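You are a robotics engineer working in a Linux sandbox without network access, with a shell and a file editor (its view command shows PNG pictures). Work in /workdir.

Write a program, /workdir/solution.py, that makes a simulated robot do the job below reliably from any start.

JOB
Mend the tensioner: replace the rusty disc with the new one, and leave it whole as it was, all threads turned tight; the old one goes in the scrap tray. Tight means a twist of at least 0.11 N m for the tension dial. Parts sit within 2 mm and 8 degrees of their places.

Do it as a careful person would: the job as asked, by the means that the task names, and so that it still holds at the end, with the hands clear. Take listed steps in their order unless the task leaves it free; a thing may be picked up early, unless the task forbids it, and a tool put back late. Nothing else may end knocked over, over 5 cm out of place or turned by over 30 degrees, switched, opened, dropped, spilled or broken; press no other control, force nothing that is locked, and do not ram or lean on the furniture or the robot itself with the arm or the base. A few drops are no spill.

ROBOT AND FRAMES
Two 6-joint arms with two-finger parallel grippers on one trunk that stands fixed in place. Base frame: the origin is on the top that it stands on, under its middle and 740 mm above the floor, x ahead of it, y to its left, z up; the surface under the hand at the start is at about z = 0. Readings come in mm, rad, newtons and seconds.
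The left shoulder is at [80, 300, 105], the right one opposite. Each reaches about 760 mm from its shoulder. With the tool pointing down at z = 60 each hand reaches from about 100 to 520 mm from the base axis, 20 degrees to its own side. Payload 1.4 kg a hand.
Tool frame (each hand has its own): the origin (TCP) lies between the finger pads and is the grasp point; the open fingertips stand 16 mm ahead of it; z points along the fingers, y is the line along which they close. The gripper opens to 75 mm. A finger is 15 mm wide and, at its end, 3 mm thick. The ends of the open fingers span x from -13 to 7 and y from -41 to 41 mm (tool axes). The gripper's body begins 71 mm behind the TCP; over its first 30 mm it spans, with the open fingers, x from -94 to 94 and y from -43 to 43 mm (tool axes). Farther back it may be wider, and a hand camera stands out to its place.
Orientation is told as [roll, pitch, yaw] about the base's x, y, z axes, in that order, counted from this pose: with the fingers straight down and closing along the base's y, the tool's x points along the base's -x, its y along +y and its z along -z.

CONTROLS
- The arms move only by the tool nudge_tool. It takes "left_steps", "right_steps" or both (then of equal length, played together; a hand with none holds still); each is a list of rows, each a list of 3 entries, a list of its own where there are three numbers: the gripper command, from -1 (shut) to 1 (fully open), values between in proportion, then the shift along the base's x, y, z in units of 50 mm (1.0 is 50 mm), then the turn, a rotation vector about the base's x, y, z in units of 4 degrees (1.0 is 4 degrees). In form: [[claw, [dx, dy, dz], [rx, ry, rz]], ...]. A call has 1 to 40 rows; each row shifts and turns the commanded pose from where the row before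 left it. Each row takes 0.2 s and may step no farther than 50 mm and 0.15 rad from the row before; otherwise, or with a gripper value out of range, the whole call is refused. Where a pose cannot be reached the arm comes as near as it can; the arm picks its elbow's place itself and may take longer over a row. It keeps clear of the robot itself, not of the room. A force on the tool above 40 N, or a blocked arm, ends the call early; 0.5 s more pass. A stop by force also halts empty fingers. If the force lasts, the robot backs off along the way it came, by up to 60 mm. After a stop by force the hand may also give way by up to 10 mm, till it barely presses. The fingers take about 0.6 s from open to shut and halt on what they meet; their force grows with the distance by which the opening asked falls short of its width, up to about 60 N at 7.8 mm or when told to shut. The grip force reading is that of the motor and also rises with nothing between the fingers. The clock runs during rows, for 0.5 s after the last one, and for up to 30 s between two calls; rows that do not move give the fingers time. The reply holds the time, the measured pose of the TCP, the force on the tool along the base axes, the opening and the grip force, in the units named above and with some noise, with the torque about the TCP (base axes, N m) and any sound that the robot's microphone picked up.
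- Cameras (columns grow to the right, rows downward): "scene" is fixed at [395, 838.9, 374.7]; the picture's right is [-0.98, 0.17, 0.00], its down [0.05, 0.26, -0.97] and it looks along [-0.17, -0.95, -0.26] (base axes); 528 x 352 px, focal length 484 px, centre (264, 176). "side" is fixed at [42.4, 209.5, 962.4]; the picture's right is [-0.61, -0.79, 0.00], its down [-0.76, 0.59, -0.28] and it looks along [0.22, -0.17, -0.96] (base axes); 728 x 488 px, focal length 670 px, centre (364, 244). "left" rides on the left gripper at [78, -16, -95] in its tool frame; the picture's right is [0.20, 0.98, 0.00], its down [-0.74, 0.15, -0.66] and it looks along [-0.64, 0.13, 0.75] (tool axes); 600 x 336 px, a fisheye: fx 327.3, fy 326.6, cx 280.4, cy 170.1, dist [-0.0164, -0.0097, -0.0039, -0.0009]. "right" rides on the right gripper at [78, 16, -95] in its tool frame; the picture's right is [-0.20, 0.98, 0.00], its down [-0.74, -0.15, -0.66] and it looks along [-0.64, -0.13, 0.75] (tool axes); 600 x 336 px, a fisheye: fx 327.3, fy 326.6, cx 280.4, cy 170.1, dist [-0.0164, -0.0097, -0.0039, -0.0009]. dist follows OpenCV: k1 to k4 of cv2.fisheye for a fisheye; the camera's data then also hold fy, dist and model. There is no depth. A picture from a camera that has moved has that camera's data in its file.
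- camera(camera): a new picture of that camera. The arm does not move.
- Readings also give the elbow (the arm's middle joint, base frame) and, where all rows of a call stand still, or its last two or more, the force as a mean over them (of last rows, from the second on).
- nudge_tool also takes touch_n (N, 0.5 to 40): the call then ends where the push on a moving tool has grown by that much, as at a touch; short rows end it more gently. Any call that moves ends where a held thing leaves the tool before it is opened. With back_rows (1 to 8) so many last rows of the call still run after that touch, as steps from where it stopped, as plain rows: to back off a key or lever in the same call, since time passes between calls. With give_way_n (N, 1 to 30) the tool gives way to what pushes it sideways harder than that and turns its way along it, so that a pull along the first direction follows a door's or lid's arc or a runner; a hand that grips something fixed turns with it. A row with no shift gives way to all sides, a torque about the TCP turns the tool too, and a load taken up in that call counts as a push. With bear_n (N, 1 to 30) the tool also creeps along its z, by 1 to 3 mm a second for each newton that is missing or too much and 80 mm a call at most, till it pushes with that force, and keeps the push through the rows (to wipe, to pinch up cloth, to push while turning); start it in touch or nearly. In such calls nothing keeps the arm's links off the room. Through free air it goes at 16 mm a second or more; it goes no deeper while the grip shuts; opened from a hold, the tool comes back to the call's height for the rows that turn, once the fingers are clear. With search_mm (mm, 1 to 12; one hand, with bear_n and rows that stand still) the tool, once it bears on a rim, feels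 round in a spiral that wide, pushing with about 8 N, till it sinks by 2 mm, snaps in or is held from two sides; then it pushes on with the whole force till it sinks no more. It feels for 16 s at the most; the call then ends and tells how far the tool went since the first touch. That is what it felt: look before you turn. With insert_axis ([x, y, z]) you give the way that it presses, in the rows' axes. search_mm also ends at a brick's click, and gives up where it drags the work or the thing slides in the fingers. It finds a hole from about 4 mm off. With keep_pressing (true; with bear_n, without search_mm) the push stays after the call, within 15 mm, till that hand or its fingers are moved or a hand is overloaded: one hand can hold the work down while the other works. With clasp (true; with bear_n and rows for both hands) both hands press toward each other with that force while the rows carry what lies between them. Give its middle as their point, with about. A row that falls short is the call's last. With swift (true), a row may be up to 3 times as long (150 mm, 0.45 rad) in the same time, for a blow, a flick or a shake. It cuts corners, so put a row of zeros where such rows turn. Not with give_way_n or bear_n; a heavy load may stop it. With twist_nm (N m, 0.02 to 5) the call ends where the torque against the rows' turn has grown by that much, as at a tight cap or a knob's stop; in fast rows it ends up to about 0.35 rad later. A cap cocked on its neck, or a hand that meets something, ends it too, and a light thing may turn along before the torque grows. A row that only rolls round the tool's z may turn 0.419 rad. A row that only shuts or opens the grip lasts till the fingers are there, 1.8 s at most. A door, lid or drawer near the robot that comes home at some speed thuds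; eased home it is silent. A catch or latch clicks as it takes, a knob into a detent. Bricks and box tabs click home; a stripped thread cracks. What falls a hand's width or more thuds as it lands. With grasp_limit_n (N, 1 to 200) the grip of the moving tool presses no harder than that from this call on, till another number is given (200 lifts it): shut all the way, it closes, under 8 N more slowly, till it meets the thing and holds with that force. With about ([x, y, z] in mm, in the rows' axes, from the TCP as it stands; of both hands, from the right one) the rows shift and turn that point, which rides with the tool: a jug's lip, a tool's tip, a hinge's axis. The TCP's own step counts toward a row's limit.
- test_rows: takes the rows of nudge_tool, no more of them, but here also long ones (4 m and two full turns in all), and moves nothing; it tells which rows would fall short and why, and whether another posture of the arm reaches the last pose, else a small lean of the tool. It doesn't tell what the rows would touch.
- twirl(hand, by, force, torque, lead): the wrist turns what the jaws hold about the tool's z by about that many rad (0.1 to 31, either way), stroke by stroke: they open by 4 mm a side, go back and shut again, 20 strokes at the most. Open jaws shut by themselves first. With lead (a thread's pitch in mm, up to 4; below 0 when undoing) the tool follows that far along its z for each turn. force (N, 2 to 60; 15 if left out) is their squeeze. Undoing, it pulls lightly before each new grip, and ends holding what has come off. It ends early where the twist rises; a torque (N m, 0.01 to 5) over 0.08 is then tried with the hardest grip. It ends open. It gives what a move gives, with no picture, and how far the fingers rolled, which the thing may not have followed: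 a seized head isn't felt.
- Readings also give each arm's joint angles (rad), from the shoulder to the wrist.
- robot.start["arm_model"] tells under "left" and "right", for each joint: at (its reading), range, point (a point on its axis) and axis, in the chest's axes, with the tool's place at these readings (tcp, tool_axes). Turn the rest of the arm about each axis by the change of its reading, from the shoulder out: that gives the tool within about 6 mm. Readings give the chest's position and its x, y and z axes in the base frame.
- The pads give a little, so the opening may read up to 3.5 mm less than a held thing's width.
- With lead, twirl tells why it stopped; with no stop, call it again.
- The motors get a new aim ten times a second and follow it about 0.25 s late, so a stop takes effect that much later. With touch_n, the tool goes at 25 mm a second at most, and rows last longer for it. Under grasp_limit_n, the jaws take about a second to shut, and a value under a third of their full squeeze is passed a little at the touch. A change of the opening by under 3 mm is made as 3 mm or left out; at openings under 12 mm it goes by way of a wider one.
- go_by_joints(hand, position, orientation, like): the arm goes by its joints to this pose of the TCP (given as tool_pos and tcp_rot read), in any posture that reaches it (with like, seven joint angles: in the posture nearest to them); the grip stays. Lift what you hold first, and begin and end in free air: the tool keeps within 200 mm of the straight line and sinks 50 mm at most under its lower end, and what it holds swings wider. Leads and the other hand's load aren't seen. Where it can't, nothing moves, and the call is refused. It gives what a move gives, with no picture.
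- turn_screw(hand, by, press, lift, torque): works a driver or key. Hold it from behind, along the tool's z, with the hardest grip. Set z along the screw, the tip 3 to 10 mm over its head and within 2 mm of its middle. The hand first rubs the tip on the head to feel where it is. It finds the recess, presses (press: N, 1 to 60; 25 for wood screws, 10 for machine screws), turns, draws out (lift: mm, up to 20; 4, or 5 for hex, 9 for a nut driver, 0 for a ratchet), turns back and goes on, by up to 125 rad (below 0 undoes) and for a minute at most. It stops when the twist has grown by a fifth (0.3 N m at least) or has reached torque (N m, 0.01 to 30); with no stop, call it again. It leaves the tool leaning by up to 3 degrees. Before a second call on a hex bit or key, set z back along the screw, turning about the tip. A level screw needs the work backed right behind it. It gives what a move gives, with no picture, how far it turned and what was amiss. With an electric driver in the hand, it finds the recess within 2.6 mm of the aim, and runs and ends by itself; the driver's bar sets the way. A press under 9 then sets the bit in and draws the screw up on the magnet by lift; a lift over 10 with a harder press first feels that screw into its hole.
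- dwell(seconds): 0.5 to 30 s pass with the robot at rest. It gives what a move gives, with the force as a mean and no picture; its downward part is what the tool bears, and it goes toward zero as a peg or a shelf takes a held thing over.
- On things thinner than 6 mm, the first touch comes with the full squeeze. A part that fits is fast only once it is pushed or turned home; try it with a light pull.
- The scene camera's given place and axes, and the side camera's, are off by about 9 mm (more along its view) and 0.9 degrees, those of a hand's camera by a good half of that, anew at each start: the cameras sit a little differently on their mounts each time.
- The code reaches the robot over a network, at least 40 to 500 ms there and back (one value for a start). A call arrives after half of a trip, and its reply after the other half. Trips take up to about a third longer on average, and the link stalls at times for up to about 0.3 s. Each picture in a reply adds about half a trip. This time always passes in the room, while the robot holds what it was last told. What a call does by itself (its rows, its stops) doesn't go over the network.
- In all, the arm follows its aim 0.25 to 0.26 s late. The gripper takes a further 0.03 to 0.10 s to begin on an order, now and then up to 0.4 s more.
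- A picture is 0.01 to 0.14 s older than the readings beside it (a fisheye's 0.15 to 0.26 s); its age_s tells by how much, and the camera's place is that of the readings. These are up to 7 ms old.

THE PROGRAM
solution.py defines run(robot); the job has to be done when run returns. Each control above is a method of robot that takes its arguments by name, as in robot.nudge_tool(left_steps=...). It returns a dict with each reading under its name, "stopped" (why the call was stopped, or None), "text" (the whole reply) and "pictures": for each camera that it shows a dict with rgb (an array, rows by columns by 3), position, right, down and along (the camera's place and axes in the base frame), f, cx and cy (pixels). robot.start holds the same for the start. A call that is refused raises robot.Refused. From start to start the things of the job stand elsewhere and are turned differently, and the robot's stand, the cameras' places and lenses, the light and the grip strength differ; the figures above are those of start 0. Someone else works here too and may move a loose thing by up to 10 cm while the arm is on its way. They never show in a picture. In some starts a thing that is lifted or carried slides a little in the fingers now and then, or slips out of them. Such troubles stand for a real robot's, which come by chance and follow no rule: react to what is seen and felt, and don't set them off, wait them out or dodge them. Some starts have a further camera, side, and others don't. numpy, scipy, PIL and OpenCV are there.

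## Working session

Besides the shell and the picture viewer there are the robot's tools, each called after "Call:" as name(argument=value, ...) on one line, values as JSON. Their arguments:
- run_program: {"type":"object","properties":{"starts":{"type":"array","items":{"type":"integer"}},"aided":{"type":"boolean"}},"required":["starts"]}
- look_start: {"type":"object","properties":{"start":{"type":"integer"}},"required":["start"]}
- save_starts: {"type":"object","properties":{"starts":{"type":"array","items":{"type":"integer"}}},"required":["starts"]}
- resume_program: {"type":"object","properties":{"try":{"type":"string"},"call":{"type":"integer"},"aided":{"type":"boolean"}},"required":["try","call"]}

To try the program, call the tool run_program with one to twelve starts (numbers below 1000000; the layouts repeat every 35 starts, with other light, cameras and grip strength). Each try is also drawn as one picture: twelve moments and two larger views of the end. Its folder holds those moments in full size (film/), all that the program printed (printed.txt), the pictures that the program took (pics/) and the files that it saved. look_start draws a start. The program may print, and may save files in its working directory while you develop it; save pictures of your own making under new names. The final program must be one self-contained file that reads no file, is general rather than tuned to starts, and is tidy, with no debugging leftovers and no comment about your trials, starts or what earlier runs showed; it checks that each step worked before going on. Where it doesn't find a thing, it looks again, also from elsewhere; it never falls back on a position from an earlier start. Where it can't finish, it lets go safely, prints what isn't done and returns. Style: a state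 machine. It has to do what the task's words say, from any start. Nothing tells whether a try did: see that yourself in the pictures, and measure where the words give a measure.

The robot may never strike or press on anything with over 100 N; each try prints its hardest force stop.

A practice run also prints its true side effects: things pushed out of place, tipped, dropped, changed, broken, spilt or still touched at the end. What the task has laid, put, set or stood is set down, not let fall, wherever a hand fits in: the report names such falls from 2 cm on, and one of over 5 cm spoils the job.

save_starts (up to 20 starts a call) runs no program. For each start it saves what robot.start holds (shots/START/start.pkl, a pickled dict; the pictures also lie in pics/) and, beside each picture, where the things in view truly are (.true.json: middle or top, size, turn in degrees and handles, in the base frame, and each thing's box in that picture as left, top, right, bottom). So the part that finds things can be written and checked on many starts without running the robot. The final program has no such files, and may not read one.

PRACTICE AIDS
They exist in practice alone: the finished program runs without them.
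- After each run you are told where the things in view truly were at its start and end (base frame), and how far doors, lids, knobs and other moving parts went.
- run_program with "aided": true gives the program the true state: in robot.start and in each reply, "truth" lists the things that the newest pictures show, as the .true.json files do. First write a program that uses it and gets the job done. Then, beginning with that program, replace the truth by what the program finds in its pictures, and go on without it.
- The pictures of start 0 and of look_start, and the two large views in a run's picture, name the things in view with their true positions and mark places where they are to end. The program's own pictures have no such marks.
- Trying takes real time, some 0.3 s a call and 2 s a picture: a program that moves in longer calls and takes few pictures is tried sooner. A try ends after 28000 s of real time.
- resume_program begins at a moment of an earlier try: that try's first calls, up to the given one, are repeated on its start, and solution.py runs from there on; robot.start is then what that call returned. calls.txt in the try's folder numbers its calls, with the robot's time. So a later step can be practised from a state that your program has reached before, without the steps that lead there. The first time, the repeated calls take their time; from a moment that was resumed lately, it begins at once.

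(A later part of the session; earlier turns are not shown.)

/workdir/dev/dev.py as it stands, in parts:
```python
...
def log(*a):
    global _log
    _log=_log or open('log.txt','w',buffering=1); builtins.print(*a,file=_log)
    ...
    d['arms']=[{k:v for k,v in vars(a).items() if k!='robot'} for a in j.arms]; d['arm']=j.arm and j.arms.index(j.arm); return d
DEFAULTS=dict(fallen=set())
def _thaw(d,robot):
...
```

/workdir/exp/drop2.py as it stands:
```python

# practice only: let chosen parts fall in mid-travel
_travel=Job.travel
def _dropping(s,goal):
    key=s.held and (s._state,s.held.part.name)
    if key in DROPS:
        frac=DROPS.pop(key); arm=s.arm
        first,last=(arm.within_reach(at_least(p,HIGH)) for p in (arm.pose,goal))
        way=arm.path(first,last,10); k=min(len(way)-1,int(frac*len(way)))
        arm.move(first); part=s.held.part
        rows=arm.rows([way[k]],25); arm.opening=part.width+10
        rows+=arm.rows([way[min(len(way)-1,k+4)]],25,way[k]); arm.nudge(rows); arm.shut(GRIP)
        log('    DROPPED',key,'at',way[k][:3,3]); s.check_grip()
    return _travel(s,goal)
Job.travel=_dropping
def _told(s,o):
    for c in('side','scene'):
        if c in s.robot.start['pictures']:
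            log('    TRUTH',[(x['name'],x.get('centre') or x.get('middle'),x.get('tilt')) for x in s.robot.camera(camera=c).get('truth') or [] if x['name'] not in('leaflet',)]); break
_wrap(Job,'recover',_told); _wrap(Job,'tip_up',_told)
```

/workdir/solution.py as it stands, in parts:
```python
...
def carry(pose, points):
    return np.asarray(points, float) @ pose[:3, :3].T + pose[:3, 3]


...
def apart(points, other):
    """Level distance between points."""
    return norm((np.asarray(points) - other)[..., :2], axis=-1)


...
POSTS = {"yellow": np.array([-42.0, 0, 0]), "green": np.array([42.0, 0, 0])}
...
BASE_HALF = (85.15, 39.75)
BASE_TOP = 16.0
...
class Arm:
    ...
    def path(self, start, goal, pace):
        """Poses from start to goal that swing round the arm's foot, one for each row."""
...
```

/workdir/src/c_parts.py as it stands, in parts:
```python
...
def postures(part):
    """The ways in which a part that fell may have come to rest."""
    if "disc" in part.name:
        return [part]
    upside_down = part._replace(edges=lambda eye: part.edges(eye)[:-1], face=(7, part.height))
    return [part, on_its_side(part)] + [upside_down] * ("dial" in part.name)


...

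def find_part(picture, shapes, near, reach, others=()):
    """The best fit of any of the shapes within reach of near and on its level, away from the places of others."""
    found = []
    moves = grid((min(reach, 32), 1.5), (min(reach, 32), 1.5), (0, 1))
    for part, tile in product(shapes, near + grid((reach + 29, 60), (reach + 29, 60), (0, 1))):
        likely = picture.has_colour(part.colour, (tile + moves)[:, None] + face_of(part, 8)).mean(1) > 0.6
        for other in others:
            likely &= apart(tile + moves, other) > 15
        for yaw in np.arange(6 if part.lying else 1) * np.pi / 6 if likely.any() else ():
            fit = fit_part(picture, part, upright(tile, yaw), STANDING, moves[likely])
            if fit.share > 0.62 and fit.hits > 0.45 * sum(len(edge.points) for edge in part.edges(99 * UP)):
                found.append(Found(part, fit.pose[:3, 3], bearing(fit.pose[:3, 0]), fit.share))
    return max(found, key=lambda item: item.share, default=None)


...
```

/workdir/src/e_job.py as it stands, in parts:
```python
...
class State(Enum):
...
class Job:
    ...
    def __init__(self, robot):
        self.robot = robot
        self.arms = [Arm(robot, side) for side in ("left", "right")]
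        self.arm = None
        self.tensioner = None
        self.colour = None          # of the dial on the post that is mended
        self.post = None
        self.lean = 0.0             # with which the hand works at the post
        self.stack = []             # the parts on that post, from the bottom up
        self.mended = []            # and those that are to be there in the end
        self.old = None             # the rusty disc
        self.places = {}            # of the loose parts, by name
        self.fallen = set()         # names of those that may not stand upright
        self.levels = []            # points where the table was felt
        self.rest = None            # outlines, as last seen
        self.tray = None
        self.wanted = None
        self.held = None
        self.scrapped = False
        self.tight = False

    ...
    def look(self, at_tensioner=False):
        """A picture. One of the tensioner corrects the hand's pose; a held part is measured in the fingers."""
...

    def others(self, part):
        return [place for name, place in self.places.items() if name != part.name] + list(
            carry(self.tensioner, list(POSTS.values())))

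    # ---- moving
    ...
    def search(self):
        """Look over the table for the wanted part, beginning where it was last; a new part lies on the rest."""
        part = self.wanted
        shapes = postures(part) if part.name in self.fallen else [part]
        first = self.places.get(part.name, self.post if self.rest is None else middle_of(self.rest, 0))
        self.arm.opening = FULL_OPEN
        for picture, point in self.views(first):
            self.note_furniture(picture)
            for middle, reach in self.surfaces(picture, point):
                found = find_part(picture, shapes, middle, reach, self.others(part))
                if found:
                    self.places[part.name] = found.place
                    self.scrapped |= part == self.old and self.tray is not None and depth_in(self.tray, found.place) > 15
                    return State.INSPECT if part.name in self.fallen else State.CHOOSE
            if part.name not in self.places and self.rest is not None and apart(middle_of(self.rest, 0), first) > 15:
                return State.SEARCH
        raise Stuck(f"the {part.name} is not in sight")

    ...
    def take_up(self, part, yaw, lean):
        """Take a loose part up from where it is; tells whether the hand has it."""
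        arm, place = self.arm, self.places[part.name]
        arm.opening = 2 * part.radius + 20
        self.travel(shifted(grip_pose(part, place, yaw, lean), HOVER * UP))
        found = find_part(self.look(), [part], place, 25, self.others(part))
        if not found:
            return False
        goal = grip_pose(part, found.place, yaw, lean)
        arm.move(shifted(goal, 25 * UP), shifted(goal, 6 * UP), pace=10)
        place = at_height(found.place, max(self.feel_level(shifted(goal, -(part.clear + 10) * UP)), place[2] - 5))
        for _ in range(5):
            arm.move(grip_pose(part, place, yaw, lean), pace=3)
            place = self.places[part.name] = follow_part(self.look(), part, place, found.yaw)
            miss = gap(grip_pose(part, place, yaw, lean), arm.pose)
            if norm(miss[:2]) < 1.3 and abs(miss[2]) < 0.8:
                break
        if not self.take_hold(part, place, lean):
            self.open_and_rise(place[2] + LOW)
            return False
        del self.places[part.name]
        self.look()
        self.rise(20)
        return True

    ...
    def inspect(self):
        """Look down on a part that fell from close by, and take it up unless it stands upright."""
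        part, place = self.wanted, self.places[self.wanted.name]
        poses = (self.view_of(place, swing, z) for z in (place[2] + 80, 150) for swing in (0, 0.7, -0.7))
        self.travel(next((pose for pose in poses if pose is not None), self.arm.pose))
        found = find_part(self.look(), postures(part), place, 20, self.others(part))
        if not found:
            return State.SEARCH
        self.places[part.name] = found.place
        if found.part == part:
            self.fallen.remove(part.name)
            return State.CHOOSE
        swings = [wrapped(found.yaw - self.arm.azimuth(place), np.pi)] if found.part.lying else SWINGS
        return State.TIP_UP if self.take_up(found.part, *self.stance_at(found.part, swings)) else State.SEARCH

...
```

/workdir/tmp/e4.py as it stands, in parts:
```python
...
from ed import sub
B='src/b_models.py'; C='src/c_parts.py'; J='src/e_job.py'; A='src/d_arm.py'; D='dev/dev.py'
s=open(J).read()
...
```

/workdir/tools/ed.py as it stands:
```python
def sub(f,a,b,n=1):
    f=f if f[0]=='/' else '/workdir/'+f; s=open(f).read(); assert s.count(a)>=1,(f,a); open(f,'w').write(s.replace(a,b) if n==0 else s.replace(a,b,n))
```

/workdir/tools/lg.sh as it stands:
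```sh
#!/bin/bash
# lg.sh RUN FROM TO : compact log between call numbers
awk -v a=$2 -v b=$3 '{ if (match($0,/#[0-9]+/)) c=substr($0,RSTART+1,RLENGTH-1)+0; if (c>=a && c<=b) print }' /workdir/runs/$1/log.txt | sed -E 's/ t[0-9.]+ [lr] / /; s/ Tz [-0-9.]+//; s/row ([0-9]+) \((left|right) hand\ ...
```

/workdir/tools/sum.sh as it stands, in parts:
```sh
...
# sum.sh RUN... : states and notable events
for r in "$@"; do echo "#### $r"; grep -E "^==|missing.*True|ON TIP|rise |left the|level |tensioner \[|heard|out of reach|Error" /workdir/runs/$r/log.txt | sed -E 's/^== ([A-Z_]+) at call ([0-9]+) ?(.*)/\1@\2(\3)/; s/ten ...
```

```bash
cd /workdir && grep -n "DROPPED" runs/036_start19/log.txt; sh tools/lg.sh 036_start19 255 500 | cut -c1-400 | tail -60
```

```text
111:    DROPPED ('PUT_ON', 'release collar') at [217.04 403.22 146.  ]
 #388 look
 find release collar 2 [326.78 257.36 6.89] 22 -> None
 find release collar 2 [227.61 221.55 24. ] 26 -> None
 find release collar 2 [227.21 171.55 24. ] 26 -> None
 find release collar 2 [226.81 121.55 24. ] 26 -> None
 find release collar 2 [262.67 407.43 -0.43] 150 -> None
 #390 n13 [214.6 173. 150.3] tilt [-0. -0.3] F [0.3, -1.1, 0.0] w 74.9 
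 #391 look
 find release collar 2 [333.35 252.12 6.94] 22 -> None
 find release collar 2 [227.61 221.55 24. ] 26 -> None
 find release collar 2 [227.21 171.55 24. ] 26 -> None
 find release collar 2 [226.81 121.55 24. ] 26 -> None
 find release collar 2 [232.67 137.43 0.73] 150 -> (array([218.14, 206.99, 0.75]), -4, 0.64, 'lying')
== INSPECT at call 391 
 #393 n7 [221.3 219.5 80.8] tilt [0. 0.1] F [0.2, -0.3, 1.1] w 74.9 
 #394 look
 find release collar 2 [218.14 206.99 0.75] 20 -> None
== SEARCH at call 394 release collar
 #396 n6 [190.4 236.4 148.2] tilt [-0.1 0.2] F [-0.3, -0.4, -0.2] w 74.9 
 #397 look
 find release collar 2 [331.7 253.02 6.93] 22 -> None
 find release collar 2 [227.61 221.55 24. ] 26 -> None
 find release collar 2 [227.21 171.55 24. ] 26 -> None
 find release collar 2 [226.81 121.55 24. ] 26 -> None
 find release collar 2 [218.14 206.99 -0.72] 150 -> None
 #399 n5 [200.2 181.9 150.9] tilt [-0. -0.1] F [0.0, -1.6, 1.1] w 74.9 
 #400 look
 find release collar 2 [333.69 252.25 6.94] 22 -> None
 find release collar 2 [227.61 221.55 24. ] 26 -> None
 find release collar 2 [227.21 171.55 24. ] 26 -> None
 find release collar 2 [226.81 121.55 24. ] 26 -> None
 find release collar 2 [218.14 146.99 0.56] 150 -> None
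 #402 n13 [162.1 159.8 150. ] tilt [0.2 0. ] F [-0.2, 0.4, 0.7] w 74.9 
 #403 look
 find release collar 2 [332.51 248.98 6.95] 22 -> None
 find release collar 2 [227.61 221.55 24. ] 26 -> None
 find release collar 2 [227.21 171.55 24. ] 26 -> None
 find release collar 2 [226.81 121.55 24. ] 26 -> None
 find release collar 2 [158.14 206.99 -0.55] 150 -> (array([82.68, 318.99, -0.55]), 0, 0.72, 'lying')
== INSPECT at call 403 
 test_rows: left hand would fall short: row 10, 11 (row 10: the arm would meet the robot's body; short by 44.0 mm and 0.122 rad; no clear posture reaches the last pose from here)
 test_rows: left hand would fall short: row 8, 9, 10, 11 (row 8: the arm would meet the robot's body; short by 4.0 mm and 0.017 rad; no clear posture reaches the last pose from here)
 #406 n4 [162.1 159.8 150. ] tilt [0.2 0. ] F [1.5, 1.1, -0.9] w 74.9 
 #407 look
 find release collar 2 [82.68 318.99 -0.55] 20 -> (array([82.61, 318.58, -0.55]), 0, 0.72, 'lying')
 test_rows: left hand would fall short: row 9, 10, 11, 12, 13 (row 9: the arm would meet the robot's body; short by 27.0 mm and 0.07 rad; no clear posture reaches the last pose from here)
 stance [82.61 318.58 -0.55] None
 test_rows: left hand would fall short: row 9, 10, 11, 12, 13 (row 9: the arm would meet the robot's body; short by 27.0 mm and 0.07 rad; no clear posture reaches the last pose from here)
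 stance [82.61 318.58 -0.55] None
 test_rows: left hand would fall short: row 8, 9, 10, 11, 12 (row 8: the arm would meet the robot's body; short by 20.0 mm and 0.07 rad; no clear posture reaches the last pose from here)
 stance [82.61 318.58 -0.55] None
 test_rows: left hand would fall short: row 8, 9, 10, 11, 12 (row 8: the arm would meet the robot's body; short by 19.0 mm and 0.07 rad; no clear posture reaches the last pose from here)
 stance [82.61 318.58 -0.55] None
== LET_GO at call 411 
== RETREAT at call 411 
 #412 n1 [162.1 159.7 150.1] tilt [0.2 0. ] F [-0.4, 0.0, 0.1] w 74.9 
 #413 n2 [162.1 159.7 150.1] tilt [0.2 0. ] F [1.0, -0.4, 0.1] w 74.9 
 #414 n21 [189.6 299.4 219. ] tilt [23.3 0.3] F [-0.5, 0.0, -1.1] w 74.9 
cpu 20.595995574
END left [('felt washer', None), ('new disc', None), ('disc', None), ('release collar', None), ('tension spring', None), ('spring collar', None), ('felt washer', None), ('disc', None), ('disc', None),
```

```bash
cd /workdir && cat tools/ed.py && cat > tmp/e1.py <<'EOF'
import sys; sys.path.insert(0,'tools')
from ed import sub
C='src/c_parts.py'; E='src/e_job.py'
sub(C,'''def find_part(picture, shapes, near, reach, others=()):
    """The best fit of any of the shapes within reach of near and on its level, away from the places of others."""''',
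'''def find_part(picture, shapes, near, reach, taken=()):
    """The best fit of any of the shapes within reach of near and on its level, outside the circles that are taken."""''')
sub(C,'''        for other in others:
            likely &= apart(tile + moves, other) > 15
''','''        for middle, radius in taken:
            likely &= apart(tile + moves, middle) > radius
''')
sub(E,'''    def others(self, part):
        return [place for name, place in self.places.items() if name != part.name] + list(
            carry(self.tensioner, list(POSTS.values())))
''','''    def taken(self, part, level):
        """Middles and radii of the circles on a level in which the part cannot be."""
        circles = [(place, 18) for name, place in self.places.items() if name != part.name]
        circles += [(place, 8) for place in self.mistaken] + [(arm.foot, 90) for arm in self.arms]
        if level > BASE_TOP:
            return circles + [(carry(self.tensioner, post), 15) for post in POSTS.values()]
        return circles + [(carry(self.tensioner, [x, 0, 0]), BASE_HALF[1]) for x in range(-50, 51, 25)]
''')
sub(E,'''        self.levels = []  ''','''        self.mistaken = []          # places where a closer look did not show a part that fell
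        self.levels = []  ''')
sub(E,'find_part(picture, shapes, middle, reach, self.others(part))','find_part(picture, shapes, middle, reach, self.taken(part, middle[2]))')
sub(E,'find_part(self.look(), [part], place, 25, self.others(part))','find_part(self.look(), [part], place, 25, self.taken(part, place[2]))')
sub(E,'''        found = find_part(self.look(), postures(part), place, 20, self.others(part))
        if not found:
            return State.SEARCH
''','''        found = find_part(self.look(), postures(part), place, 20, self.taken(part, place[2]))
        if not found:
            self.mistaken.append(place)
            return State.SEARCH
''')
sub(E,'''            self.fallen.remove(part.name)
''','''            self.fallen.remove(part.name)
            self.mistaken = []
''')
EOF
python3 tmp/e1.py && sed -i 's/DEFAULTS=dict(fallen=set())/DEFAULTS=dict(fallen=set(),mistaken=[])/' dev/dev.py && cat > exp/rand_drops.py <<'EOF'

_run=run
def run(robot):
    global DROPS
    rng=np.random.default_rng(int(np.asarray(robot.start['pictures']['scene']['rgb']).sum())%100003+SEED)
    names=list(rng.permutation(['release collar','tension spring','spring collar','tension dial']))[:COUNT]
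    DROPS={(str(rng.choice(['PARK','PUT_ON'])),str(n)):float(rng.uniform(0.1,0.9)) for n in names}
    log('DROPS',DROPS); _run(robot)
EOF
./build.sh dev && cat exp/drop2.py exp/rand_drops.py >> solution.py && echo "SEED,COUNT=0,2" >> solution.py && python3 -m py_compile solution.py
```

```text
def sub(f,a,b,n=1):
    f=f if f[0]=='/' else '/workdir/'+f; s=open(f).read(); assert s.count(a)>=1,(f,a); open(f,'w').write(s.replace(a,b) if n==0 else s.replace(a,b,n))
1693 solution.py
```

Call:
run_program(starts=[67,68,0,1,2,6,9,12], aided=true)

```text
start 67: the program ran to its end; ended at 3777 s after 1081 calls; force stops 0; side effects: none; picture: runs/037_start67/film.png
truly, at the start (base frame, mm): felt washer middle [309.0, 132.0, 44.0], turned -135.0 degrees; new disc middle [401.0, 237.0, 13.0], turned -140.0 degrees; disc middle [309.0, 132.0, 61.0], turned -135.0 degrees; release collar middle [309.0, 132.0, 70.0], turned -135.0 degrees; tension spring middle [309.0, 132.0, 82.0], turned -135.0 degrees; spring collar middle [309.0, 132.0, 94.0], turned -135.0 degrees; felt washer middle [250.0, 73.0, 44.0], turned -135.0 degrees; disc middle [250.0, 73.0, 51.0], turned -135.0 degrees; disc middle [250.0, 73.0, 61.0], turned -135.0 degrees; release collar middle [250.0, 73.0, 70.0], turned -135.0 degrees; tension spring middle [250.0, 73.0, 82.0], turned -135.0 degrees; spring collar middle [250.0, 73.0, 94.0], turned -135.0 degrees; tension dial middle [309.0, 132.0, 106.0], turned -135.0 degrees; tension dial middle [250.0, 73.0, 106.0], turned -135.0 degrees; rusty disc middle [309.0, 132.0, 51.0], turned -135.0 degrees; scrap tray top [138.0, -81.0, 4.0], turned -135.0 degrees
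truly, at the end (base frame, mm): felt washer middle [309.0, 132.0, 44.0], turned -135.0 degrees; new disc middle [401.0, 237.0, 13.0], turned -140.0 degrees; disc middle [309.0, 132.0, 61.0], turned -135.0 degrees; release collar middle [309.0, 132.0, 70.0], turned -135.0 degrees; tension spring middle [158.0, 351.0, 7.0], turned -120.0 degrees; spring collar middle [320.0, 299.0, 4.0], turned -100.0 degrees; felt washer middle [250.0, 73.0, 44.0], turned -135.0 degrees; disc middle [250.0, 73.0, 51.0], turned -135.0 degrees; disc middle [250.0, 73.0, 61.0], turned -135.0 degrees; release collar middle [250.0, 73.0, 70.0], turned -135.0 degrees; tension spring middle [250.0, 73.0, 82.0], turned -135.0 degrees; spring collar middle [250.0, 73.0, 94.0], turned -135.0 degrees; tension dial middle [284.0, 252.0, 8.0], turned -40.0 degrees; tension dial middle [250.0, 73.0, 106.0], turned -135.0 degrees; rusty disc middle [309.0, 132.0, 51.0], turned -135.0 degrees; scrap tray top [138.0, -81.0, 4.0], turned -135.0 degrees
Stopped in SEARCH: too many attempts
Not done: the rusty disc is not in the scrap tray; the stack is not built up with the new disc; the dial has not been turned tight.

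start 68: the program ran to its end; ended at 993 s after 582 calls; force stops 0; side effects: none; picture: runs/037_start68/film.png
truly, at the start (base frame, mm): 
truly, at the end (base frame, mm): felt washer middle [309.0, 132.0, 44.0], turned -135.0 degrees; new disc middle [309.0, 133.0, 51.0], turned 147.0 degrees; disc middle [309.0, 133.0, 61.0], turned 179.0 degrees; release collar middle [309.0, 132.0, 70.0], turned -68.0 degrees; tension spring middle [309.0, 133.0, 82.0], turned -10.0 degrees; spring collar middle [309.0, 132.0, 94.0], turned -137.0 degrees; felt washer middle [250.0, 73.0, 44.0], turned -135.0 degrees; disc middle [250.0, 73.0, 51.0], turned -135.0 degrees; disc middle [250.0, 73.0, 61.0], turned -135.0 degrees; release collar middle [250.0, 73.0, 70.0], turned -135.0 degrees; tension spring middle [250.0, 73.0, 82.0], turned -135.0 degrees; spring collar middle [250.0, 73.0, 94.0], turned -135.0 degrees; tension dial middle [309.0, 132.0, 106.0], turned -72.0 degrees; tension dial middle [250.0, 73.0, 106.0], turned -135.0 degrees; rusty disc middle [138.0, -82.0, 9.0], turned 141.0 degrees; scrap tray top [138.0, -81.0, 4.0], turned -135.0 degrees
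The tensioner is mended.

start 0: the program ran to its end; ended at 760 s after 504 calls; force stops 0; side effects: none; picture: runs/037_start0/film.png
truly, at the start (base frame, mm): 
truly, at the end (base frame, mm): felt washer middle [309.0, 133.0, 44.0], turned -135.0 degrees; new disc middle [309.0, 133.0, 51.0], turned 96.0 degrees; disc middle [309.0, 133.0, 61.0], turned -158.0 degrees; release collar middle [309.0, 133.0, 70.0], turned 163.0 degrees; tension spring middle [309.0, 133.0, 82.0], turned -176.0 degrees; spring collar middle [309.0, 132.0, 94.0], turned -137.0 degrees; felt washer middle [250.0, 73.0, 44.0], turned -135.0 degrees; disc middle [250.0, 73.0, 51.0], turned -135.0 degrees; disc middle [250.0, 73.0, 61.0], turned -135.0 degrees; release collar middle [250.0, 73.0, 70.0], turned -135.0 degrees; tension spring middle [250.0, 73.0, 82.0], turned -135.0 degrees; spring collar middle [250.0, 73.0, 94.0], turned -135.0 degrees; tension dial middle [309.0, 132.0, 106.0], turned -30.0 degrees; tension dial middle [250.0, 73.0, 106.0], turned -135.0 degrees; rusty disc middle [140.0, -87.0, 9.0], turned 137.0 degrees; scrap tray top [138.0, -81.0, 4.0], turned -135.0 degrees
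The tensioner is mended.

start 1: the program ran to its end; ended at 1227 s after 818 calls; force stops 0; side effects: none; picture: runs/037_start1/film.png
truly, at the start (base frame, mm): 
truly, at the end (base frame, mm): 
Stopped in SEARCH: too many attempts
Not done: the stack is not built up with the new disc; the dial has not been turned tight.

start 2: the program ran to its end; ended at 841 s after 723 calls; force stops 0; side effects: none; picture: runs/037_start2/film.png
truly, at the start (base frame, mm): 
truly, at the end (base frame, mm): 
Stopped in SEARCH: too many attempts
Not done: the rusty disc is not in the scrap tray; the stack is not built up with the new disc; the dial has not been turned tight.

start 6: the program ran to its end; ended at 925 s after 601 calls; force stops 0; side effects: none; picture: runs/037_start6/film.png
truly, at the start (base frame, mm): 
truly, at the end (base frame, mm): felt washer middle [292.0, -115.0, 44.0], turned -65.0 degrees; new disc middle [297.0, -39.0, 5.0], turned -159.0 degrees; disc middle [304.0, -295.0, 5.0], turned -101.0 degrees; release collar middle [256.0, -259.0, 4.0], turned -85.0 degrees; tension spring middle [209.0, -207.0, 8.0], turned -120.0 degrees; spring collar middle [261.0, -201.0, 4.0], turned -56.0 degrees; felt washer middle [351.0, -175.0, 44.0], turned -45.0 degrees; disc middle [351.0, -175.0, 51.0], turned -45.0 degrees; disc middle [351.0, -175.0, 61.0], turned -45.0 degrees; release collar middle [351.0, -175.0, 70.0], turned -45.0 degrees; tension spring middle [351.0, -175.0, 82.0], turned -45.0 degrees; spring collar middle [351.0, -175.0, 94.0], turned -45.0 degrees; tension dial middle [173.0, -141.0, 8.0], turned 46.0 degrees; tension dial middle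 [351.0, -175.0, 106.0], turned -45.0 degrees; rusty disc middle [487.0, -286.0, 9.0], turned -123.0 degrees; scrap tray top [506.0, -286.0, 4.0], turned -45.0 degrees
Stopped in SEARCH: too many attempts
Not done: the stack is not built up with the new disc; the dial has not been turned tight.

start 9: the program ran to its end; ended at 688 s after 515 calls; force stops 0; side effects: none; picture: runs/037_start9/film.png
truly, at the start (base frame, mm): felt washer middle [309.0, 132.0, 44.0], turned -135.0 degrees; new disc middle [269.0, 223.0, 13.0], turned -137.0 degrees; disc middle [309.0, 132.0, 61.0], turned -135.0 degrees; release collar middle [309.0, 132.0, 70.0], turned -135.0 degrees; tension spring middle [309.0, 132.0, 82.0], turned -135.0 degrees; spring collar middle [309.0, 132.0, 94.0], turned -135.0 degrees; disc middle [250.0, 73.0, 51.0], turned -135.0 degrees; disc middle [250.0, 73.0, 61.0], turned -135.0 degrees; release collar middle [250.0, 73.0, 70.0], turned -135.0 degrees; tension spring middle [250.0, 73.0, 82.0], turned -135.0 degrees; tension dial middle [309.0, 132.0, 106.0], turned -135.0 degrees; tension dial middle [250.0, 73.0, 106.0], turned -135.0 degrees; rusty disc middle [309.0, 132.0, 51.0], turned -135.0 degrees; scrap tray top [138.0, -81.0, 4.0], turned -135.0 degrees; spares rest middle [269.0, 223.0, 8.0], turned -137.0 degrees; thread cone middle [265.0, -477.0, 57.0], turned -135.0 degrees
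truly, at the end (base frame, mm): felt washer middle [309.0, 132.0, 44.0], turned -135.0 degrees; new disc middle [309.0, 132.0, 51.0], turned 128.0 degrees; disc middle [309.0, 133.0, 61.0], turned -135.0 degrees; release collar middle [309.0, 132.0, 70.0], turned 138.0 degrees; tension spring middle [309.0, 132.0, 82.0], turned -131.0 degrees; spring collar middle [309.0, 132.0, 94.0], turned -131.0 degrees; felt washer middle [250.0, 73.0, 44.0], turned -135.0 degrees; disc middle [250.0, 73.0, 51.0], turned -135.0 degrees; disc middle [250.0, 73.0, 61.0], turned -135.0 degrees; release collar middle [250.0, 73.0, 70.0], turned -135.0 degrees; tension spring middle [250.0, 73.0, 82.0], turned -135.0 degrees; spring collar middle [250.0, 73.0, 94.0], turned -135.0 degrees; tension dial middle [713.0, -106.0, 16.0], turned -13.0 degrees; tension dial middle [250.0, 73.0, 106.0], turned -135.0 degrees; rusty disc middle [137.0, -83.0, 9.0], turned 159.0 degrees; scrap tray top [138.0, -81.0, 4.0], turned -135.0 degrees
Stopped in SEARCH: the tension dial is not in sight
Not done: the stack is not built up with the new disc; the dial has not been turned tight.

start 12: the program ran to its end; ended at 242 s after 134 calls; force stops 1, the hardest at 40 N; side effects: none; picture: runs/037_start12/film.png
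truly, at the start (base frame, mm): new disc middle [258.0, 353.0, 13.0], turned -91.0 degrees; disc middle [275.0, 162.0, 61.0], turned -90.0 degrees; release collar middle [275.0, 162.0, 70.0], turned -90.0 degrees; tension spring middle [275.0, 162.0, 82.0], turned -90.0 degrees; spring collar middle [275.0, 162.0, 94.0], turned -90.0 degrees; felt washer middle [275.0, 78.0, 44.0], turned -90.0 degrees; disc middle [275.0, 78.0, 51.0], turned -90.0 degrees; disc middle [275.0, 78.0, 61.0], turned -90.0 degrees; release collar middle [275.0, 78.0, 70.0], turned -90.0 degrees; tension spring middle [275.0, 78.0, 82.0], turned -90.0 degrees; spring collar middle [275.0, 78.0, 94.0], turned -90.0 degrees; tension dial middle [275.0, 162.0, 106.0], turned -90.0 degrees; tension dial middle [275.0, 78.0, 106.0], turned -90.0 degrees; rusty disc middle [275.0, 162.0, 51.0], turned -90.0 degrees; scrap tray top [305.0, -110.0, 4.0], turned -90.0 degrees; leaflet middle [545.0, 82.0, 133.0], turned -74.0 degrees
truly, at the end (base frame, mm): felt washer middle [275.0, 162.0, 44.0], turned -90.0 degrees; new disc middle [258.0, 353.0, 13.0], turned -91.0 degrees; disc middle [275.0, 162.0, 61.0], turned -90.0 degrees; release collar middle [275.0, 162.0, 70.0], turned -90.0 degrees; tension spring middle [275.0, 162.0, 82.0], turned -90.0 degrees; spring collar middle [89.0, 22.0, 4.0], turned -12.0 degrees; felt washer middle [275.0, 78.0, 44.0], turned -90.0 degrees; disc middle [275.0, 78.0, 51.0], turned -90.0 degrees; disc middle [275.0, 78.0, 61.0], turned -90.0 degrees; release collar middle [275.0, 78.0, 70.0], turned -90.0 degrees; tension spring middle [275.0, 78.0, 82.0], turned -90.0 degrees; spring collar middle [275.0, 78.0, 94.0], turned -90.0 degrees; tension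 dial middle [153.0, 144.0, 8.0], turned -42.0 degrees; tension dial middle [275.0, 78.0, 106.0], turned -90.0 degrees; rusty disc middle [275.0, 162.0, 51.0], turned -90.0 degrees; scrap tray top [305.0, -110.0, 4.0], turned -90.0 degrees
Stopped in INSPECT: stopped in row 16 (left hand): the force on the tool passed its limit at 40 N (the readings are from after the stop); the commanded pose is now the measured one
Not done: the rusty disc is not in the scrap tray; the stack is not built up with the new disc; the dial has not been turned tight.
```

```bash
cd /workdir && for s in 67 68 0 1 2 6 9 12; do echo "### $s"; grep -E "^DROPS|DROPPED" runs/037_start$s/log.txt; grep -E "^==" runs/037_start$s/log.txt | sed -E 's/^== ([A-Z_]+) at call ([0-9]+) ?(.*)/\1@\2/' | awk '/RECOVER/{f=1} f' | head -24 | tr '\n' ' '; echo; done
```

```text
### 67
DROPS {('PUT_ON', 'tension dial'): 0.3249282966119732, ('PARK', 'tension spring'): 0.8928626632423992}
    DROPPED ('PARK', 'tension spring') at [246.7 284.9 146. ]
RECOVER@129 SEARCH@132 INSPECT@135 SEARCH@138 INSPECT@174 SEARCH@212 INSPECT@215 SEARCH@249 INSPECT@252 SEARCH@287 INSPECT@290 SEARCH@328 INSPECT@331 SEARCH@366 INSPECT@369 SEARCH@406 INSPECT@409 SEARCH@445 INSPECT@448 SEARCH@483 INSPECT@492 SEARCH@527 INSPECT@530 SEARCH@565 
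### 68
DROPS {('PARK', 'release collar'): 0.4517675082285224, ('PARK', 'tension spring'): 0.2607871757601411}
    DROPPED ('PARK', 'tension spring') at [260.79 120.4  146.  ]
    DROPPED ('PARK', 'release collar') at [224.32 124.36 146.  ]
RECOVER@121 SEARCH@124 INSPECT@133 SEARCH@136 INSPECT@180 SEARCH@183 INSPECT@198 SEARCH@201 INSPECT@219 SEARCH@222 INSPECT@243 TAKE_OFF@246 PARK@259 RECOVER@263 SEARCH@266 INSPECT@269 TAKE_OFF@272 SHAKE_OFF@289 TAKE_OFF@291 PARK@302 TAKE_OFF@310 SCRAP@323 SEARCH@334 PICK@337 
### 0
DROPS {('PUT_ON', 'release collar'): 0.29613885087676606, ('PUT_ON', 'tension dial'): 0.18643099573912486}
    DROPPED ('PUT_ON', 'release collar') at [371.74 206.49 146.  ]
    DROPPED ('PUT_ON', 'tension dial') at [332.65 232.47 146.  ]
RECOVER@280 SEARCH@283 INSPECT@286 PICK@289 PUT_ON@308 PICK@316 PUT_ON@331 PICK@341 PUT_ON@360 PICK@385 PUT_ON@402 RECOVER@405 SEARCH@408 INSPECT@411 PICK@414 PUT_ON@433 SCREW_ON@446 TIGHTEN@491 RETREAT@498 
### 1
DROPS {('PUT_ON', 'tension dial'): 0.48229038386702006, ('PARK', 'release collar'): 0.7373854003547873}
    DROPPED ('PARK', 'release collar') at [264.61 307.76 146.  ]
    DROPPED ('PUT_ON', 'tension dial') at [226.48 143.41 146.  ]
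RECOVER@138 SEARCH@141 INSPECT@144 TAKE_OFF@147 PARK@158 TAKE_OFF@166 SCRAP@177 SEARCH@188 PICK@191 PUT_ON@206 PICK@216 PUT_ON@229 PICK@241 PUT_ON@260 PICK@268 PUT_ON@285 PICK@293 PUT_ON@310 PICK@318 PUT_ON@333 RECOVER@336 SEARCH@352 INSPECT@355 SEARCH@371 
### 2
DROPS {('PARK', 'tension spring'): 0.3396104127238586, ('PUT_ON', 'spring collar'): 0.4172356715672628}
    DROPPED ('PARK', 'tension spring') at [242.47 123.78 146.  ]
RECOVER@122 SEARCH@125 INSPECT@128 SEARCH@150 INSPECT@153 SEARCH@175 INSPECT@178 SEARCH@192 INSPECT@195 SEARCH@217 INSPECT@220 SEARCH@242 INSPECT@245 SEARCH@267 INSPECT@270 SEARCH@292 INSPECT@295 SEARCH@317 INSPECT@320 SEARCH@342 INSPECT@345 SEARCH@367 INSPECT@370 SEARCH@392 
### 6
DROPS {('PARK', 'tension spring'): 0.8455808020756317, ('PARK', 'spring collar'): 0.8180821418768343}
    DROPPED ('PARK', 'spring collar') at [ 253.49 -205.67  146.  ]
    DROPPED ('PARK', 'tension spring') at [ 254.71 -204.7   146.  ]
RECOVER@100 SEARCH@103 INSPECT@106 SEARCH@112 INSPECT@115 SEARCH@118 INSPECT@121 SEARCH@141 INSPECT@144 SEARCH@147 INSPECT@150 SEARCH@153 INSPECT@156 SEARCH@162 INSPECT@165 SEARCH@171 INSPECT@174 SEARCH@177 INSPECT@180 SEARCH@183 INSPECT@186 SEARCH@189 INSPECT@192 SEARCH@195 
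### 9
DROPS {('PUT_ON', 'tension dial'): 0.771402492073501, ('PARK', 'release collar'): 0.7784327604422153}
    DROPPED ('PARK', 'release collar') at [394.45 242.26 146.  ]
    DROPPED ('PUT_ON', 'tension dial') at [314.76 147.66 146.  ]
RECOVER@142 SEARCH@145 INSPECT@148 SEARCH@151 INSPECT@154 TAKE_OFF@157 PARK@172 TAKE_OFF@180 SCRAP@191 SEARCH@202 PICK@205 PUT_ON@222 PICK@232 PUT_ON@251 PICK@259 PUT_ON@278 PICK@288 PUT_ON@305 PICK@317 PUT_ON@334 PICK@350 PUT_ON@365 RECOVER@368 SEARCH@380 
### 12
DROPS {('PARK', 'release collar'): 0.7124435993014163, ('PARK', 'spring collar'): 0.41987161954918295}
    DROPPED ('PARK', 'spring collar') at [261.97  76.15 146.  ]
RECOVER@104 SEARCH@107 INSPECT@110 SEARCH@113 INSPECT@116 SEARCH@121 INSPECT@124 LET_GO@128 RETREAT@128 
```

```bash
cd /workdir && sh tools/lg.sh 037_start12 95 140 | grep -v "None$" | cut -c1-220 | tail -40
```

```text
 find spring collar 2 [247.6 45.82 0.6 ] 150 -> (array([338.29, 170.45, 0.59]), 97, 0.72, 'lying')
== INSPECT at call 110 
 #112 n8 [317.6 202.8 148.3] tilt [-0.2 0.1] F [0.5, 0.5, 0.9] w 74.9 
 #113 look
== SEARCH at call 113 spring collar
 #115 n4 [315.9 202.2 149.8] tilt [0.1 0. ] F [0.3, 0.5, -0.8] w 74.9 
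 #116 look
 find spring collar 2 [338.29 170.45 0.6 ] 150 -> (array([417.8, 262.7, 0.6]), 104, 0.73, 'lying')
== INSPECT at call 116 
 #117 n4 [315.9 202.2 149.8] tilt [0.1 0. ] F [0.5, -0.4, -1.0] w 74.9 
 #118 look
 find spring collar 2 [417.8 262.7 0.6] 20 -> (array([425.38, 254.7 , 0.6 ]), 91, 0.67, 'lying')
 stance [425.38 254.7 0.6 ] [-83. 0.]
 route 2
 route 3
 #120 n15 [427.7 251. 89.9] tilt [2.1 0.2] F [-1.3, 0.2, 5.2] w 41.6 
 #121 look
== SEARCH at call 121 spring collar
 route 2
 route 3
 #123 n16 [330.5 279.7 130.1] tilt [0.1 -2.1] F [-0.5, -0.5, -0.9] w 74.7 
 #124 look
 find spring collar 2 [365.38 254.7 0.6 ] 150 -> (array([444.79, 262.19, 0.61]), 95, 0.72, 'lying')
== INSPECT at call 124 
 #125 n4 [330.6 279.7 130.2] tilt [0.1 -2.1] F [-0.8, -0.9, -1.0] w 74.7 
 #126 look
 find spring collar 2 [444.79 262.19 0.61] 20 -> (array([452.24, 262.38, 0.63]), 95, 0.72, 'lying')
 stance [452.24 262.38 0.63] [-79. 0.]
 route 2
 route 3
 #128 n16 [454.9 262.5 93.3] tilt [2.4 0.3] F [-0.4, 0.1, 0.1] w 41.6 STOP16 the force on the tool passed its limit at 40
== LET_GO at call 128 
== RETREAT at call 128 
 #129 n1 [453.7 262.6 93.2] tilt [2.2 0.4] F [0.0, 0.9, 0.6] w 47.7 
 #130 n6 [454.6 261.7 140.1] tilt [2.7 0.4] F [-0.9, -0.3, -0.4] w 47.7 
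 #131 n14 [191.4 299. 220.2] tilt [24. -0.3] F [-0.7, -0.1, -0.1] w 74.7 
cpu 10.971638665
END scene [('new disc', None), ('disc', None), ('release collar', None), ('tension spring', None), ('spring collar', None), ('felt washer', None), ('disc', None), ('disc', None), ('release collar', No
END left [('felt washer', None), ('new disc', None), ('disc', None), ('release collar', None), ('tension spring', None), ('spring collar', None), ('felt washer', None), ('disc', None), ('disc', None),
END side [('felt washer', None), ('new disc', None), ('disc', None), ('release collar', None), ('tension spring', None), ('spring collar', None), ('felt washer', None), ('disc', None), ('disc', None),
```

```bash
cd /workdir && cat tools/mp.py; sed -n 1,60p tools/ovp.py; for s in 67 2 6 68; do echo "### $s"; grep -A1 -m1 "TRUTH" runs/037_start$s/log.txt | grep -oE "\('(tension spring|spring collar)', \[[^]]*\], [0-9.a-zA-Z]*\)" | tr '\n' ' '; echo; done; sh tools/lg.sh 037_start67 132 215 | grep -E "find.*array|INSPECT|look|stance" | head -24;
```

```text
import sys, cv2, numpy as np, pickle
out=sys.argv[1]; cols=int(sys.argv[2]); sc=float(sys.argv[3]); fs=sys.argv[4:]
ims=[]
for f in fs:
    d=pickle.load(open(f,'rb')); im=list(d['pictures'].values())[0]['rgb'][...,::-1]
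    cv2.imwrite(f[:-4]+'.png',im)
    im=cv2.resize(im,None,fx=sc,fy=sc,interpolation=cv2.INTER_CUBIC if sc>1 else cv2.INTER_AREA)
    im=(255*(im/255.)**0.7).astype(np.uint8)
    cv2.putText(im,f.split('/')[-1][:-4],(5,15),0,0.5,(0,255,255),1); ims.append(im)
h=max(i.shape[0] for i in ims); w=max(i.shape[1] for i in ims)
ims=[cv2.copyMakeBorder(i,0,h-i.shape[0],0,w-i.shape[1],0) for i in ims]
while len(ims)%cols: ims.append(np.zeros_like(ims[0]))
cv2.imwrite(out,np.vstack([np.hstack(ims[r*cols:(r+1)*cols]) for r in range(len(ims)//cols)]))
# crops round a part:  ovp.py out cols RUN call[:part name] ...   (part: the held one or the one named, at places[name])
import sys; sys.path.insert(0,'/workdir/tools')
from ovt import *
def parts(colour='yellow'):
    S=stack_of(colour); return {p.name:p for p in S+[rusty(S[1]),S[1]._replace(name='new disc')]}
def draw(p,rgb,part,pose,sc=4,half=50,mark=True,label=''):
    cam=inv(p.pose)@pose
    pts,px,n,ft=lay_edges(p,part.edges(inv(cam)[:3,3]),cam,p.hidden)
    c=p.pixels_of(carry(pose,[0,0,part.height/2])).round().astype(int); lo=np.clip(c-half,0,np.array(p.shape[::-1])-2*half)
    crop=rgb[lo[1]:lo[1]+2*half,lo[0]:lo[0]+2*half,::-1]/255.
    im=cv2.resize((255*np.clip(crop/np.percentile(rgb,98)*255*.95,0,1)**0.7).astype(np.uint8),None,fx=sc,fy=sc,interpolation=cv2.INTER_CUBIC)
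    if mark:
      for k in set(ft):
        s=ft==k; o,st=p.steps(k,px[s],n[s],2)
        for q,oo,ss in zip(px[s],o,st):
            cv2.circle(im,tuple(((q+.5-lo)*sc).astype(int)),1,(0,255,0) if ss>.025 and abs(oo)<.8 else (0,0,255) if ss>.025 else (255,0,255),-1)
    cv2.putText(im,label,(5,15),0,0.5,(0,255,255),1)
    return im
def sheet(out,ims,cols):
    while len(ims)%cols: ims.append(np.zeros_like(ims[0]))
    cv2.imwrite(out,np.vstack([np.hstack(ims[r*cols:(r+1)*cols]) for r in range(len(ims)//cols)]))
if __name__=='__main__':
  ims=[]
  for a in sys.argv[4:]:
    c,_,name=a.partition(':'); d,p,rgb=load(f'runs/{sys.argv[3]}/{int(c):03d}.pkl'); P=parts()
    if name:
        name=[n for n in P if name in n][0]; part=P[name]; g=upright(d['places'][name]); fit=fit_part(p,part,g,[3,3,.3,.01,.01],grid((4,1),(4,1),(0,1)))
    else:
        part=P[d['held'][0]]; g=d['pose']@inv(tool_down(ORIGIN,0,d['held'][2],d['held'][1])); fit=fit_part(p,part,g,[2,2,.15,.03,.03])
    ims.append(draw(p,rgb,part,fit.pose,label=f'{c} {fit.hits} {fit.share:.2f}'))
  sheet(sys.argv[1],ims,int(sys.argv[2]))
### 67
('tension spring', [158.0, 351.0, 7.0], 90) ('spring collar', [320.0, 299.0, 4.0], 0) ('tension spring', [250.0, 73.0, 82.0], 0) ('spring collar', [250.0, 73.0, 94.0], 0) 
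### 2

### 6

### 68

 #135 look
 find tension spring 2 [236.03 295.56 0.94] 150 -> (array([346.06, 243.02, 0.93]), 43, 0.67, 'lying')
== INSPECT at call 135 
 #138 look
 #141 look
 #144 look
 #147 look
 #150 look
 #153 look
 #156 look
 #159 look
 #162 look
 #165 look
 #168 look
 #171 look
 #174 look
 find tension spring 2 [196.06 303.02 0.94] 150 -> (array([142.8 , 347.46, 0.96]), 149, 0.75, 'lying')
== INSPECT at call 174 
 #178 look
 find tension spring 2 [142.8 347.46 0.96] 20 -> (array([145.18, 348.3 , 0.95]), 146, 0.78, 'lying')
 stance [145.18 348.3 0.95] None
 stance [145.18 348.3 0.95] None
 stance [145.18 348.3 0.95] [-64. -17.]
 #183 look
```

```bash
cd /workdir && sh tools/lg.sh 037_start67 183 252 | grep -vE "None$|^ #[0-9]+ look$|route" | cut -c1-170 | head -50; echo; echo ==== 2;  sh tools/lg.sh 037_start2 122 156 | grep -vE "None$|^ #[0-9]+ look$|route" | cut -c1-170 | head -40
```

```text
 find tension spring 1 [145.18 348.3 0.95] 25 -> (array([144.11, 347.44, 0.97]), 149, 0.72, 'lying')
 #184 n35 [132.9 349.9 76.3] tilt [-5.4 -1.2] F [-0.1, -0.5, -0.3] w 32.0 left hand out of reach, approached as far as the arm can:row 33 (row 33: the arm would meet the 
 #188 n157 [135.3 349.9 76.2] tilt [-5.6 -0.9] F [-0.8, 1.2, -0.7] w 32.0 tn=3.0 
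 #189 n4 [135.3 349.9 76.2] tilt [-5.6 -0.9] F [-0.3, 0.8, -1.0] w 32.0 
 level 59.06 expected 0.95
 #192 n103 [136.4 349.3 76.7] tilt [-5.5 -0.8] F [-0.5, 0.7, 0.2] w 32.0 
 follow tension spring [0. 0. 0.] 0 0.0
 #196 n101 [136.9 349.5 77.5] tilt [-5.6 -0.8] F [0.1, 0.0, 0.3] w 32.0 
 follow tension spring [0. 0. 0.] 0 0.0
 #200 n100 [136.7 349.3 77.8] tilt [-5.6 -0.7] F [0.6, 1.1, -0.8] w 32.0 
 follow tension spring [0. 0. 0.] 0 0.0
 #204 n99 [142.7 347.5 81. ] tilt [-7.2 -0.2] F [0.2, -0.2, -0.5] w 32.0 
 follow tension spring [0. 0. 0.] 0 0.0
 #208 n90 [144.3 347.2 82.4] tilt [-7.9 0.2] F [-0.6, 0.0, -0.7] w 32.0 
 follow tension spring [0. 0. 0.] 0 0.0
 #210 n1 [144.8 347.3 82.9] tilt [-7.9 0.1] F [0.1, 1.2, -0.8] w 0.4 gl=28.0 
 #211 n1 [144.8 347.4 82.9] tilt [-7.9 0.1] F [0.4, 0.3, -0.8] w 27.6 
 #212 n6 [145.7 347. 127.4] tilt [-7.9 0.1] F [-0.1, -0.2, 0.8] w 27.6 
== SEARCH at call 212 tension spring
 #214 n13 [188.6 343.3 152. ] tilt [-0.5 -0. ] F [0.6, -0.8, -1.0] w 74.8 
 find tension spring 2 [144.11 347.44 0.93] 150 -> (array([144.36, 346.14, 0.89]), 151, 0.81, 'lying')
== INSPECT at call 215 
 test_rows: left hand would fall short: row 16 (row 16: the arm would meet the robot's body; short by 22.0 mm and 0.0 rad; no clear posture reaches the last pose from her
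 #218 n7 [132.6 349.4 80.5] tilt [0.4 0.1] F [-0.4, -0.2, 0.6] w 74.8 
 find tension spring 2 [144.36 346.14 0.89] 20 -> (array([145.27, 348.08, 0.87]), 147, 0.78, 'lying')
 test_rows: left hand would fall short: row 9, 10, 11, 12, 13, 14, 15, 16, 17, 18, 19, 20, 21, 22, 23, 24 (row 9: the arm would meet the robot's body; short by 3.0 mm and
 test_rows: left hand would fall short: row 9, 10, 11, 12, 13, 14, 15, 16, 17, 18, 19, 20, 21, 22, 23, 24 (row 9: the arm would meet the robot's body; short by 3.0 mm and
 stance [145.27 348.08 0.87] [-62. -17.]
 #223 n17 [135.2 348.5 77.2] tilt [-5.4 -1. ] F [0.1, 0.4, 0.2] w 31.8 left hand out of reach, approached as far as the arm can:row 6 (row 6: the arm would meet the robot
 find tension spring 1 [145.27 348.08 0.87] 25 -> (array([144.05, 347.64, 0.9 ]), 149, 0.75, 'lying')
 #225 n33 [135.4 348.6 77.3] tilt [-5.4 -1. ] F [0.3, -0.2, -1.1] w 31.8 left hand out of reach, approached as far as the arm can:row 31 (row 31: the arm would meet the r
 #229 n149 [139.3 347.9 77.3] tilt [-5.6 -0.6] F [-0.2, -0.4, 0.2] w 31.8 tn=3.0 
 #230 n4 [139.3 347.9 77.3] tilt [-5.6 -0.6] F [0.0, 0.4, 0.7] w 31.8 
 level 60.12 expected 0.87
 #233 n95 [143.7 345.2 80.7] tilt [-6.8 -0.3] F [0.4, -0.4, 0.0] w 31.8 
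 follow tension spring [0. 0. 0.] 0 0.0
 #237 n87 [146.5 342.6 82.6] tilt [-8.1 0.3] F [-0.7, -0.8, -0.8] w 31.8 
 follow tension spring [0. 0. 0.] 0 0.0
 #240 n77 [149.3 343.6 84.3] tilt [-8.7 0.5] F [-0.4, -0.6, -1.2] w 31.8 
 follow tension spring [0. 0. 0.] 0 0.0
 #243 n73 [151.4 346.1 83.3] tilt [-13.4 6.8] F [1.1, -0.1, -0.3] w 31.8 
 follow tension spring [0. 0. 0.] 6 0.19
 #245 n15 [148.1 346.2 78.7] tilt [-14.5 9. ] F [-0.2, 0.6, -0.3] w 31.8 
 follow tension spring [0. 0. 0.] 8 0.22
 #247 n1 [147.8 346.5 78.2] tilt [-14.6 9.2] F [-0.2, -0.7, 0.0] w 0.2 gl=28.0 
 #248 n1 [147.9 346.2 78.2] tilt [-14.6 9.3] F [-0.4, 0.4, 0.0] w 28.4 
 #249 n7 [146.6 346.2 129.7] tilt [-14.8 9.2] F [0.1, -0.2, -0.1] w 28.4 
== SEARCH at call 249 tension spring
 #251 n21 [190.2 344. 151.2] tilt [-0.4 0.2] F [0.6, -0.2, -0.4] w 74.6 
 find tension spring 2 [144.05 347.64 0.93] 150 -> (array([144.48, 346.23, 0.9 ]), 153, 0.72, 'lying')

==== 2
 #122 n1 [210.2 124.2 144.7] tilt [-0.3 0.4] F [0.7, 0.1, -0.3] w 0.0 gl=28.0 
 DROPPED ('PARK', 'tension spring') at [242.47 123.78 146. ]
== RECOVER at call 122 tension spring
 #123 n1 [210.2 124.3 144.7] tilt [-0.3 0.4] F [0.5, 0.1, 1.1] w 28.1 
 #124 n2 [210.2 124.3 144.7] tilt [-0.3 0.4] F [-0.7, 0.4, -0.6] w 28.1 
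 TRUTH []
== SEARCH at call 125 tension spring
 #127 n5 [199.8 162.9 150.5] tilt [0.4 -0.2] F [0.6, 0.7, 0.1] w 74.9 
 find tension spring 2 [210.17 124.19 -0.57] 150 -> (array([167.11, 89.44, -0.57]), -2, 0.78, 'lying')
== INSPECT at call 128 
 #130 n7 [173.6 105.8 82.7] tilt [-0. -0.1] F [0.3, 0.2, 0.3] w 74.9 
 find tension spring 2 [167.11 89.44 -0.57] 20 -> (array([167.07, 85.89, -0.55]), 0, 0.86, 'lying')
 stance [167.07 85.89 -0.55] [63. 0.]
 #133 n11 [165.6 85.1 62. ] tilt [0.1 -0.5] F [0.6, -1.0, 0.9] w 34.9 
 find tension spring 1 [167.07 85.89 -0.55] 25 -> (array([167.16, 86.21, -0.53]), 0, 0.94, 'lying')
 #135 n6 [169. 81.8 48.4] tilt [1.9 -2.2] F [-7.1, 2.1, 21.3] w 31.7 
 #136 n23 [168.9 82.4 50. ] tilt [2.3 -2. ] F [0.0, -0.3, 1.3] w 31.7 tn=3.0 STOP3 
 #137 n4 [169.2 82.1 49.5] tilt [2.4 -2.1] F [-1.6, 0.1, 5.8] w 31.7 
 level 32.61 expected -0.55
 #138 n6 [167.8 83.5 51.2] tilt [0.8 -1. ] F [-2.2, 0.5, 7.3] w 31.7 
 follow tension spring [0. 0. 0.] 8 0.22
 #140 n3 [166.8 84.1 52.1] tilt [0. -0.6] F [-5.9, 0.0, 10.8] w 31.7 
 follow tension spring [0. 0. 0.] 8 0.22
 #142 n3 [167.1 84.7 52.1] tilt [-0.1 -0.3] F [-4.6, -0.6, 10.0] w 32.0 
 follow tension spring [0. 0. 0.] 12 0.33
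 #144 n2 [167.2 84.7 51.9] tilt [-0.1 -0.3] F [-6.2, -0.3, 13.1] w 32.0 
 follow tension spring [0. 0. 0.] 10 0.28
 #146 n2 [167.7 84.5 51.5] tilt [0.2 -0.7] F [-5.9, -1.1, 13.1] w 32.0 
 follow tension spring [0. 0. 0.] 10 0.28
 #148 n1 [168.2 79.4 51.6] tilt [0.3 -1.7] F [-7.0, -2.7, 13.6] w 22.3 gl=28.0 
 #149 n1 [168.4 85.6 51.4] tilt [0.2 -0.8] F [-5.1, 1.4, 12.8] w 36.7 
 #150 n7 [167.5 92.6 82.9] tilt [-1.4 2.2] F [-0.1, -0.1, -0.6] w 36.4 
== SEARCH at call 150 tension spring
 #152 n12 [168.9 127.9 150.8] tilt [0.2 0.1] F [-0.1, -1.0, -0.4] w 74.5 
 find tension spring 2 [167.16 86.21 -0.56] 150 -> (array([167.09, 87.76, -0.59]), 2, 0.83, 'lying')
== INSPECT at call 153 
 #155 n9 [169.2 104.1 82.3] tilt [0.4 -0.2] F [0.0, -0.2, 0.1] w 74.5 
 find tension spring 2 [167.09 87.76 -0.59] 20 -> (array([168.18, 86.55, -0.57]), 0, 0.83, 'lying')
 stance [168.18 86.55 -0.57] [64. 0.]
```

```bash
cd /workdir && ls runs/037_start67/*.pkl | sed 's/.*\///' | awk -F. '$1>=132 && $1<=215' | tr '\n' ' '; ls runs/037_start2/*.pkl | sed 's/.*\///' | awk -F. '$1>=122 && $1<=156' | tr '\n' ' '; python3 tools/mp.py tmp/a.png 3 0.8 runs/037_start67/{135,138,174,178,183}.pkl runs/037_start2/128.pkl runs/037_start12/{110,118,126}.pkl
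```

```text
135.pkl 138.pkl 141.pkl 144.pkl 147.pkl 150.pkl 153.pkl 156.pkl 159.pkl 162.pkl 165.pkl 168.pkl 171.pkl 174.pkl 178.pkl 183.pkl 193.pkl 197.pkl 201.pkl 205.pkl 209.pkl 215.pkl 128.pkl 131.pkl 134.pkl 139.pkl 141.pkl 143.pkl 145.pkl 147.pkl 153.pkl 156.pkl 
```

```bash
cd /workdir && python3 tools/mp.py tmp/a.png 3 0.8 runs/037_start67/{135,174,178}.pkl runs/037_start2/{128,134,139}.pkl runs/037_start12/{110,118,126}.pkl
```

```text
(no output)
```

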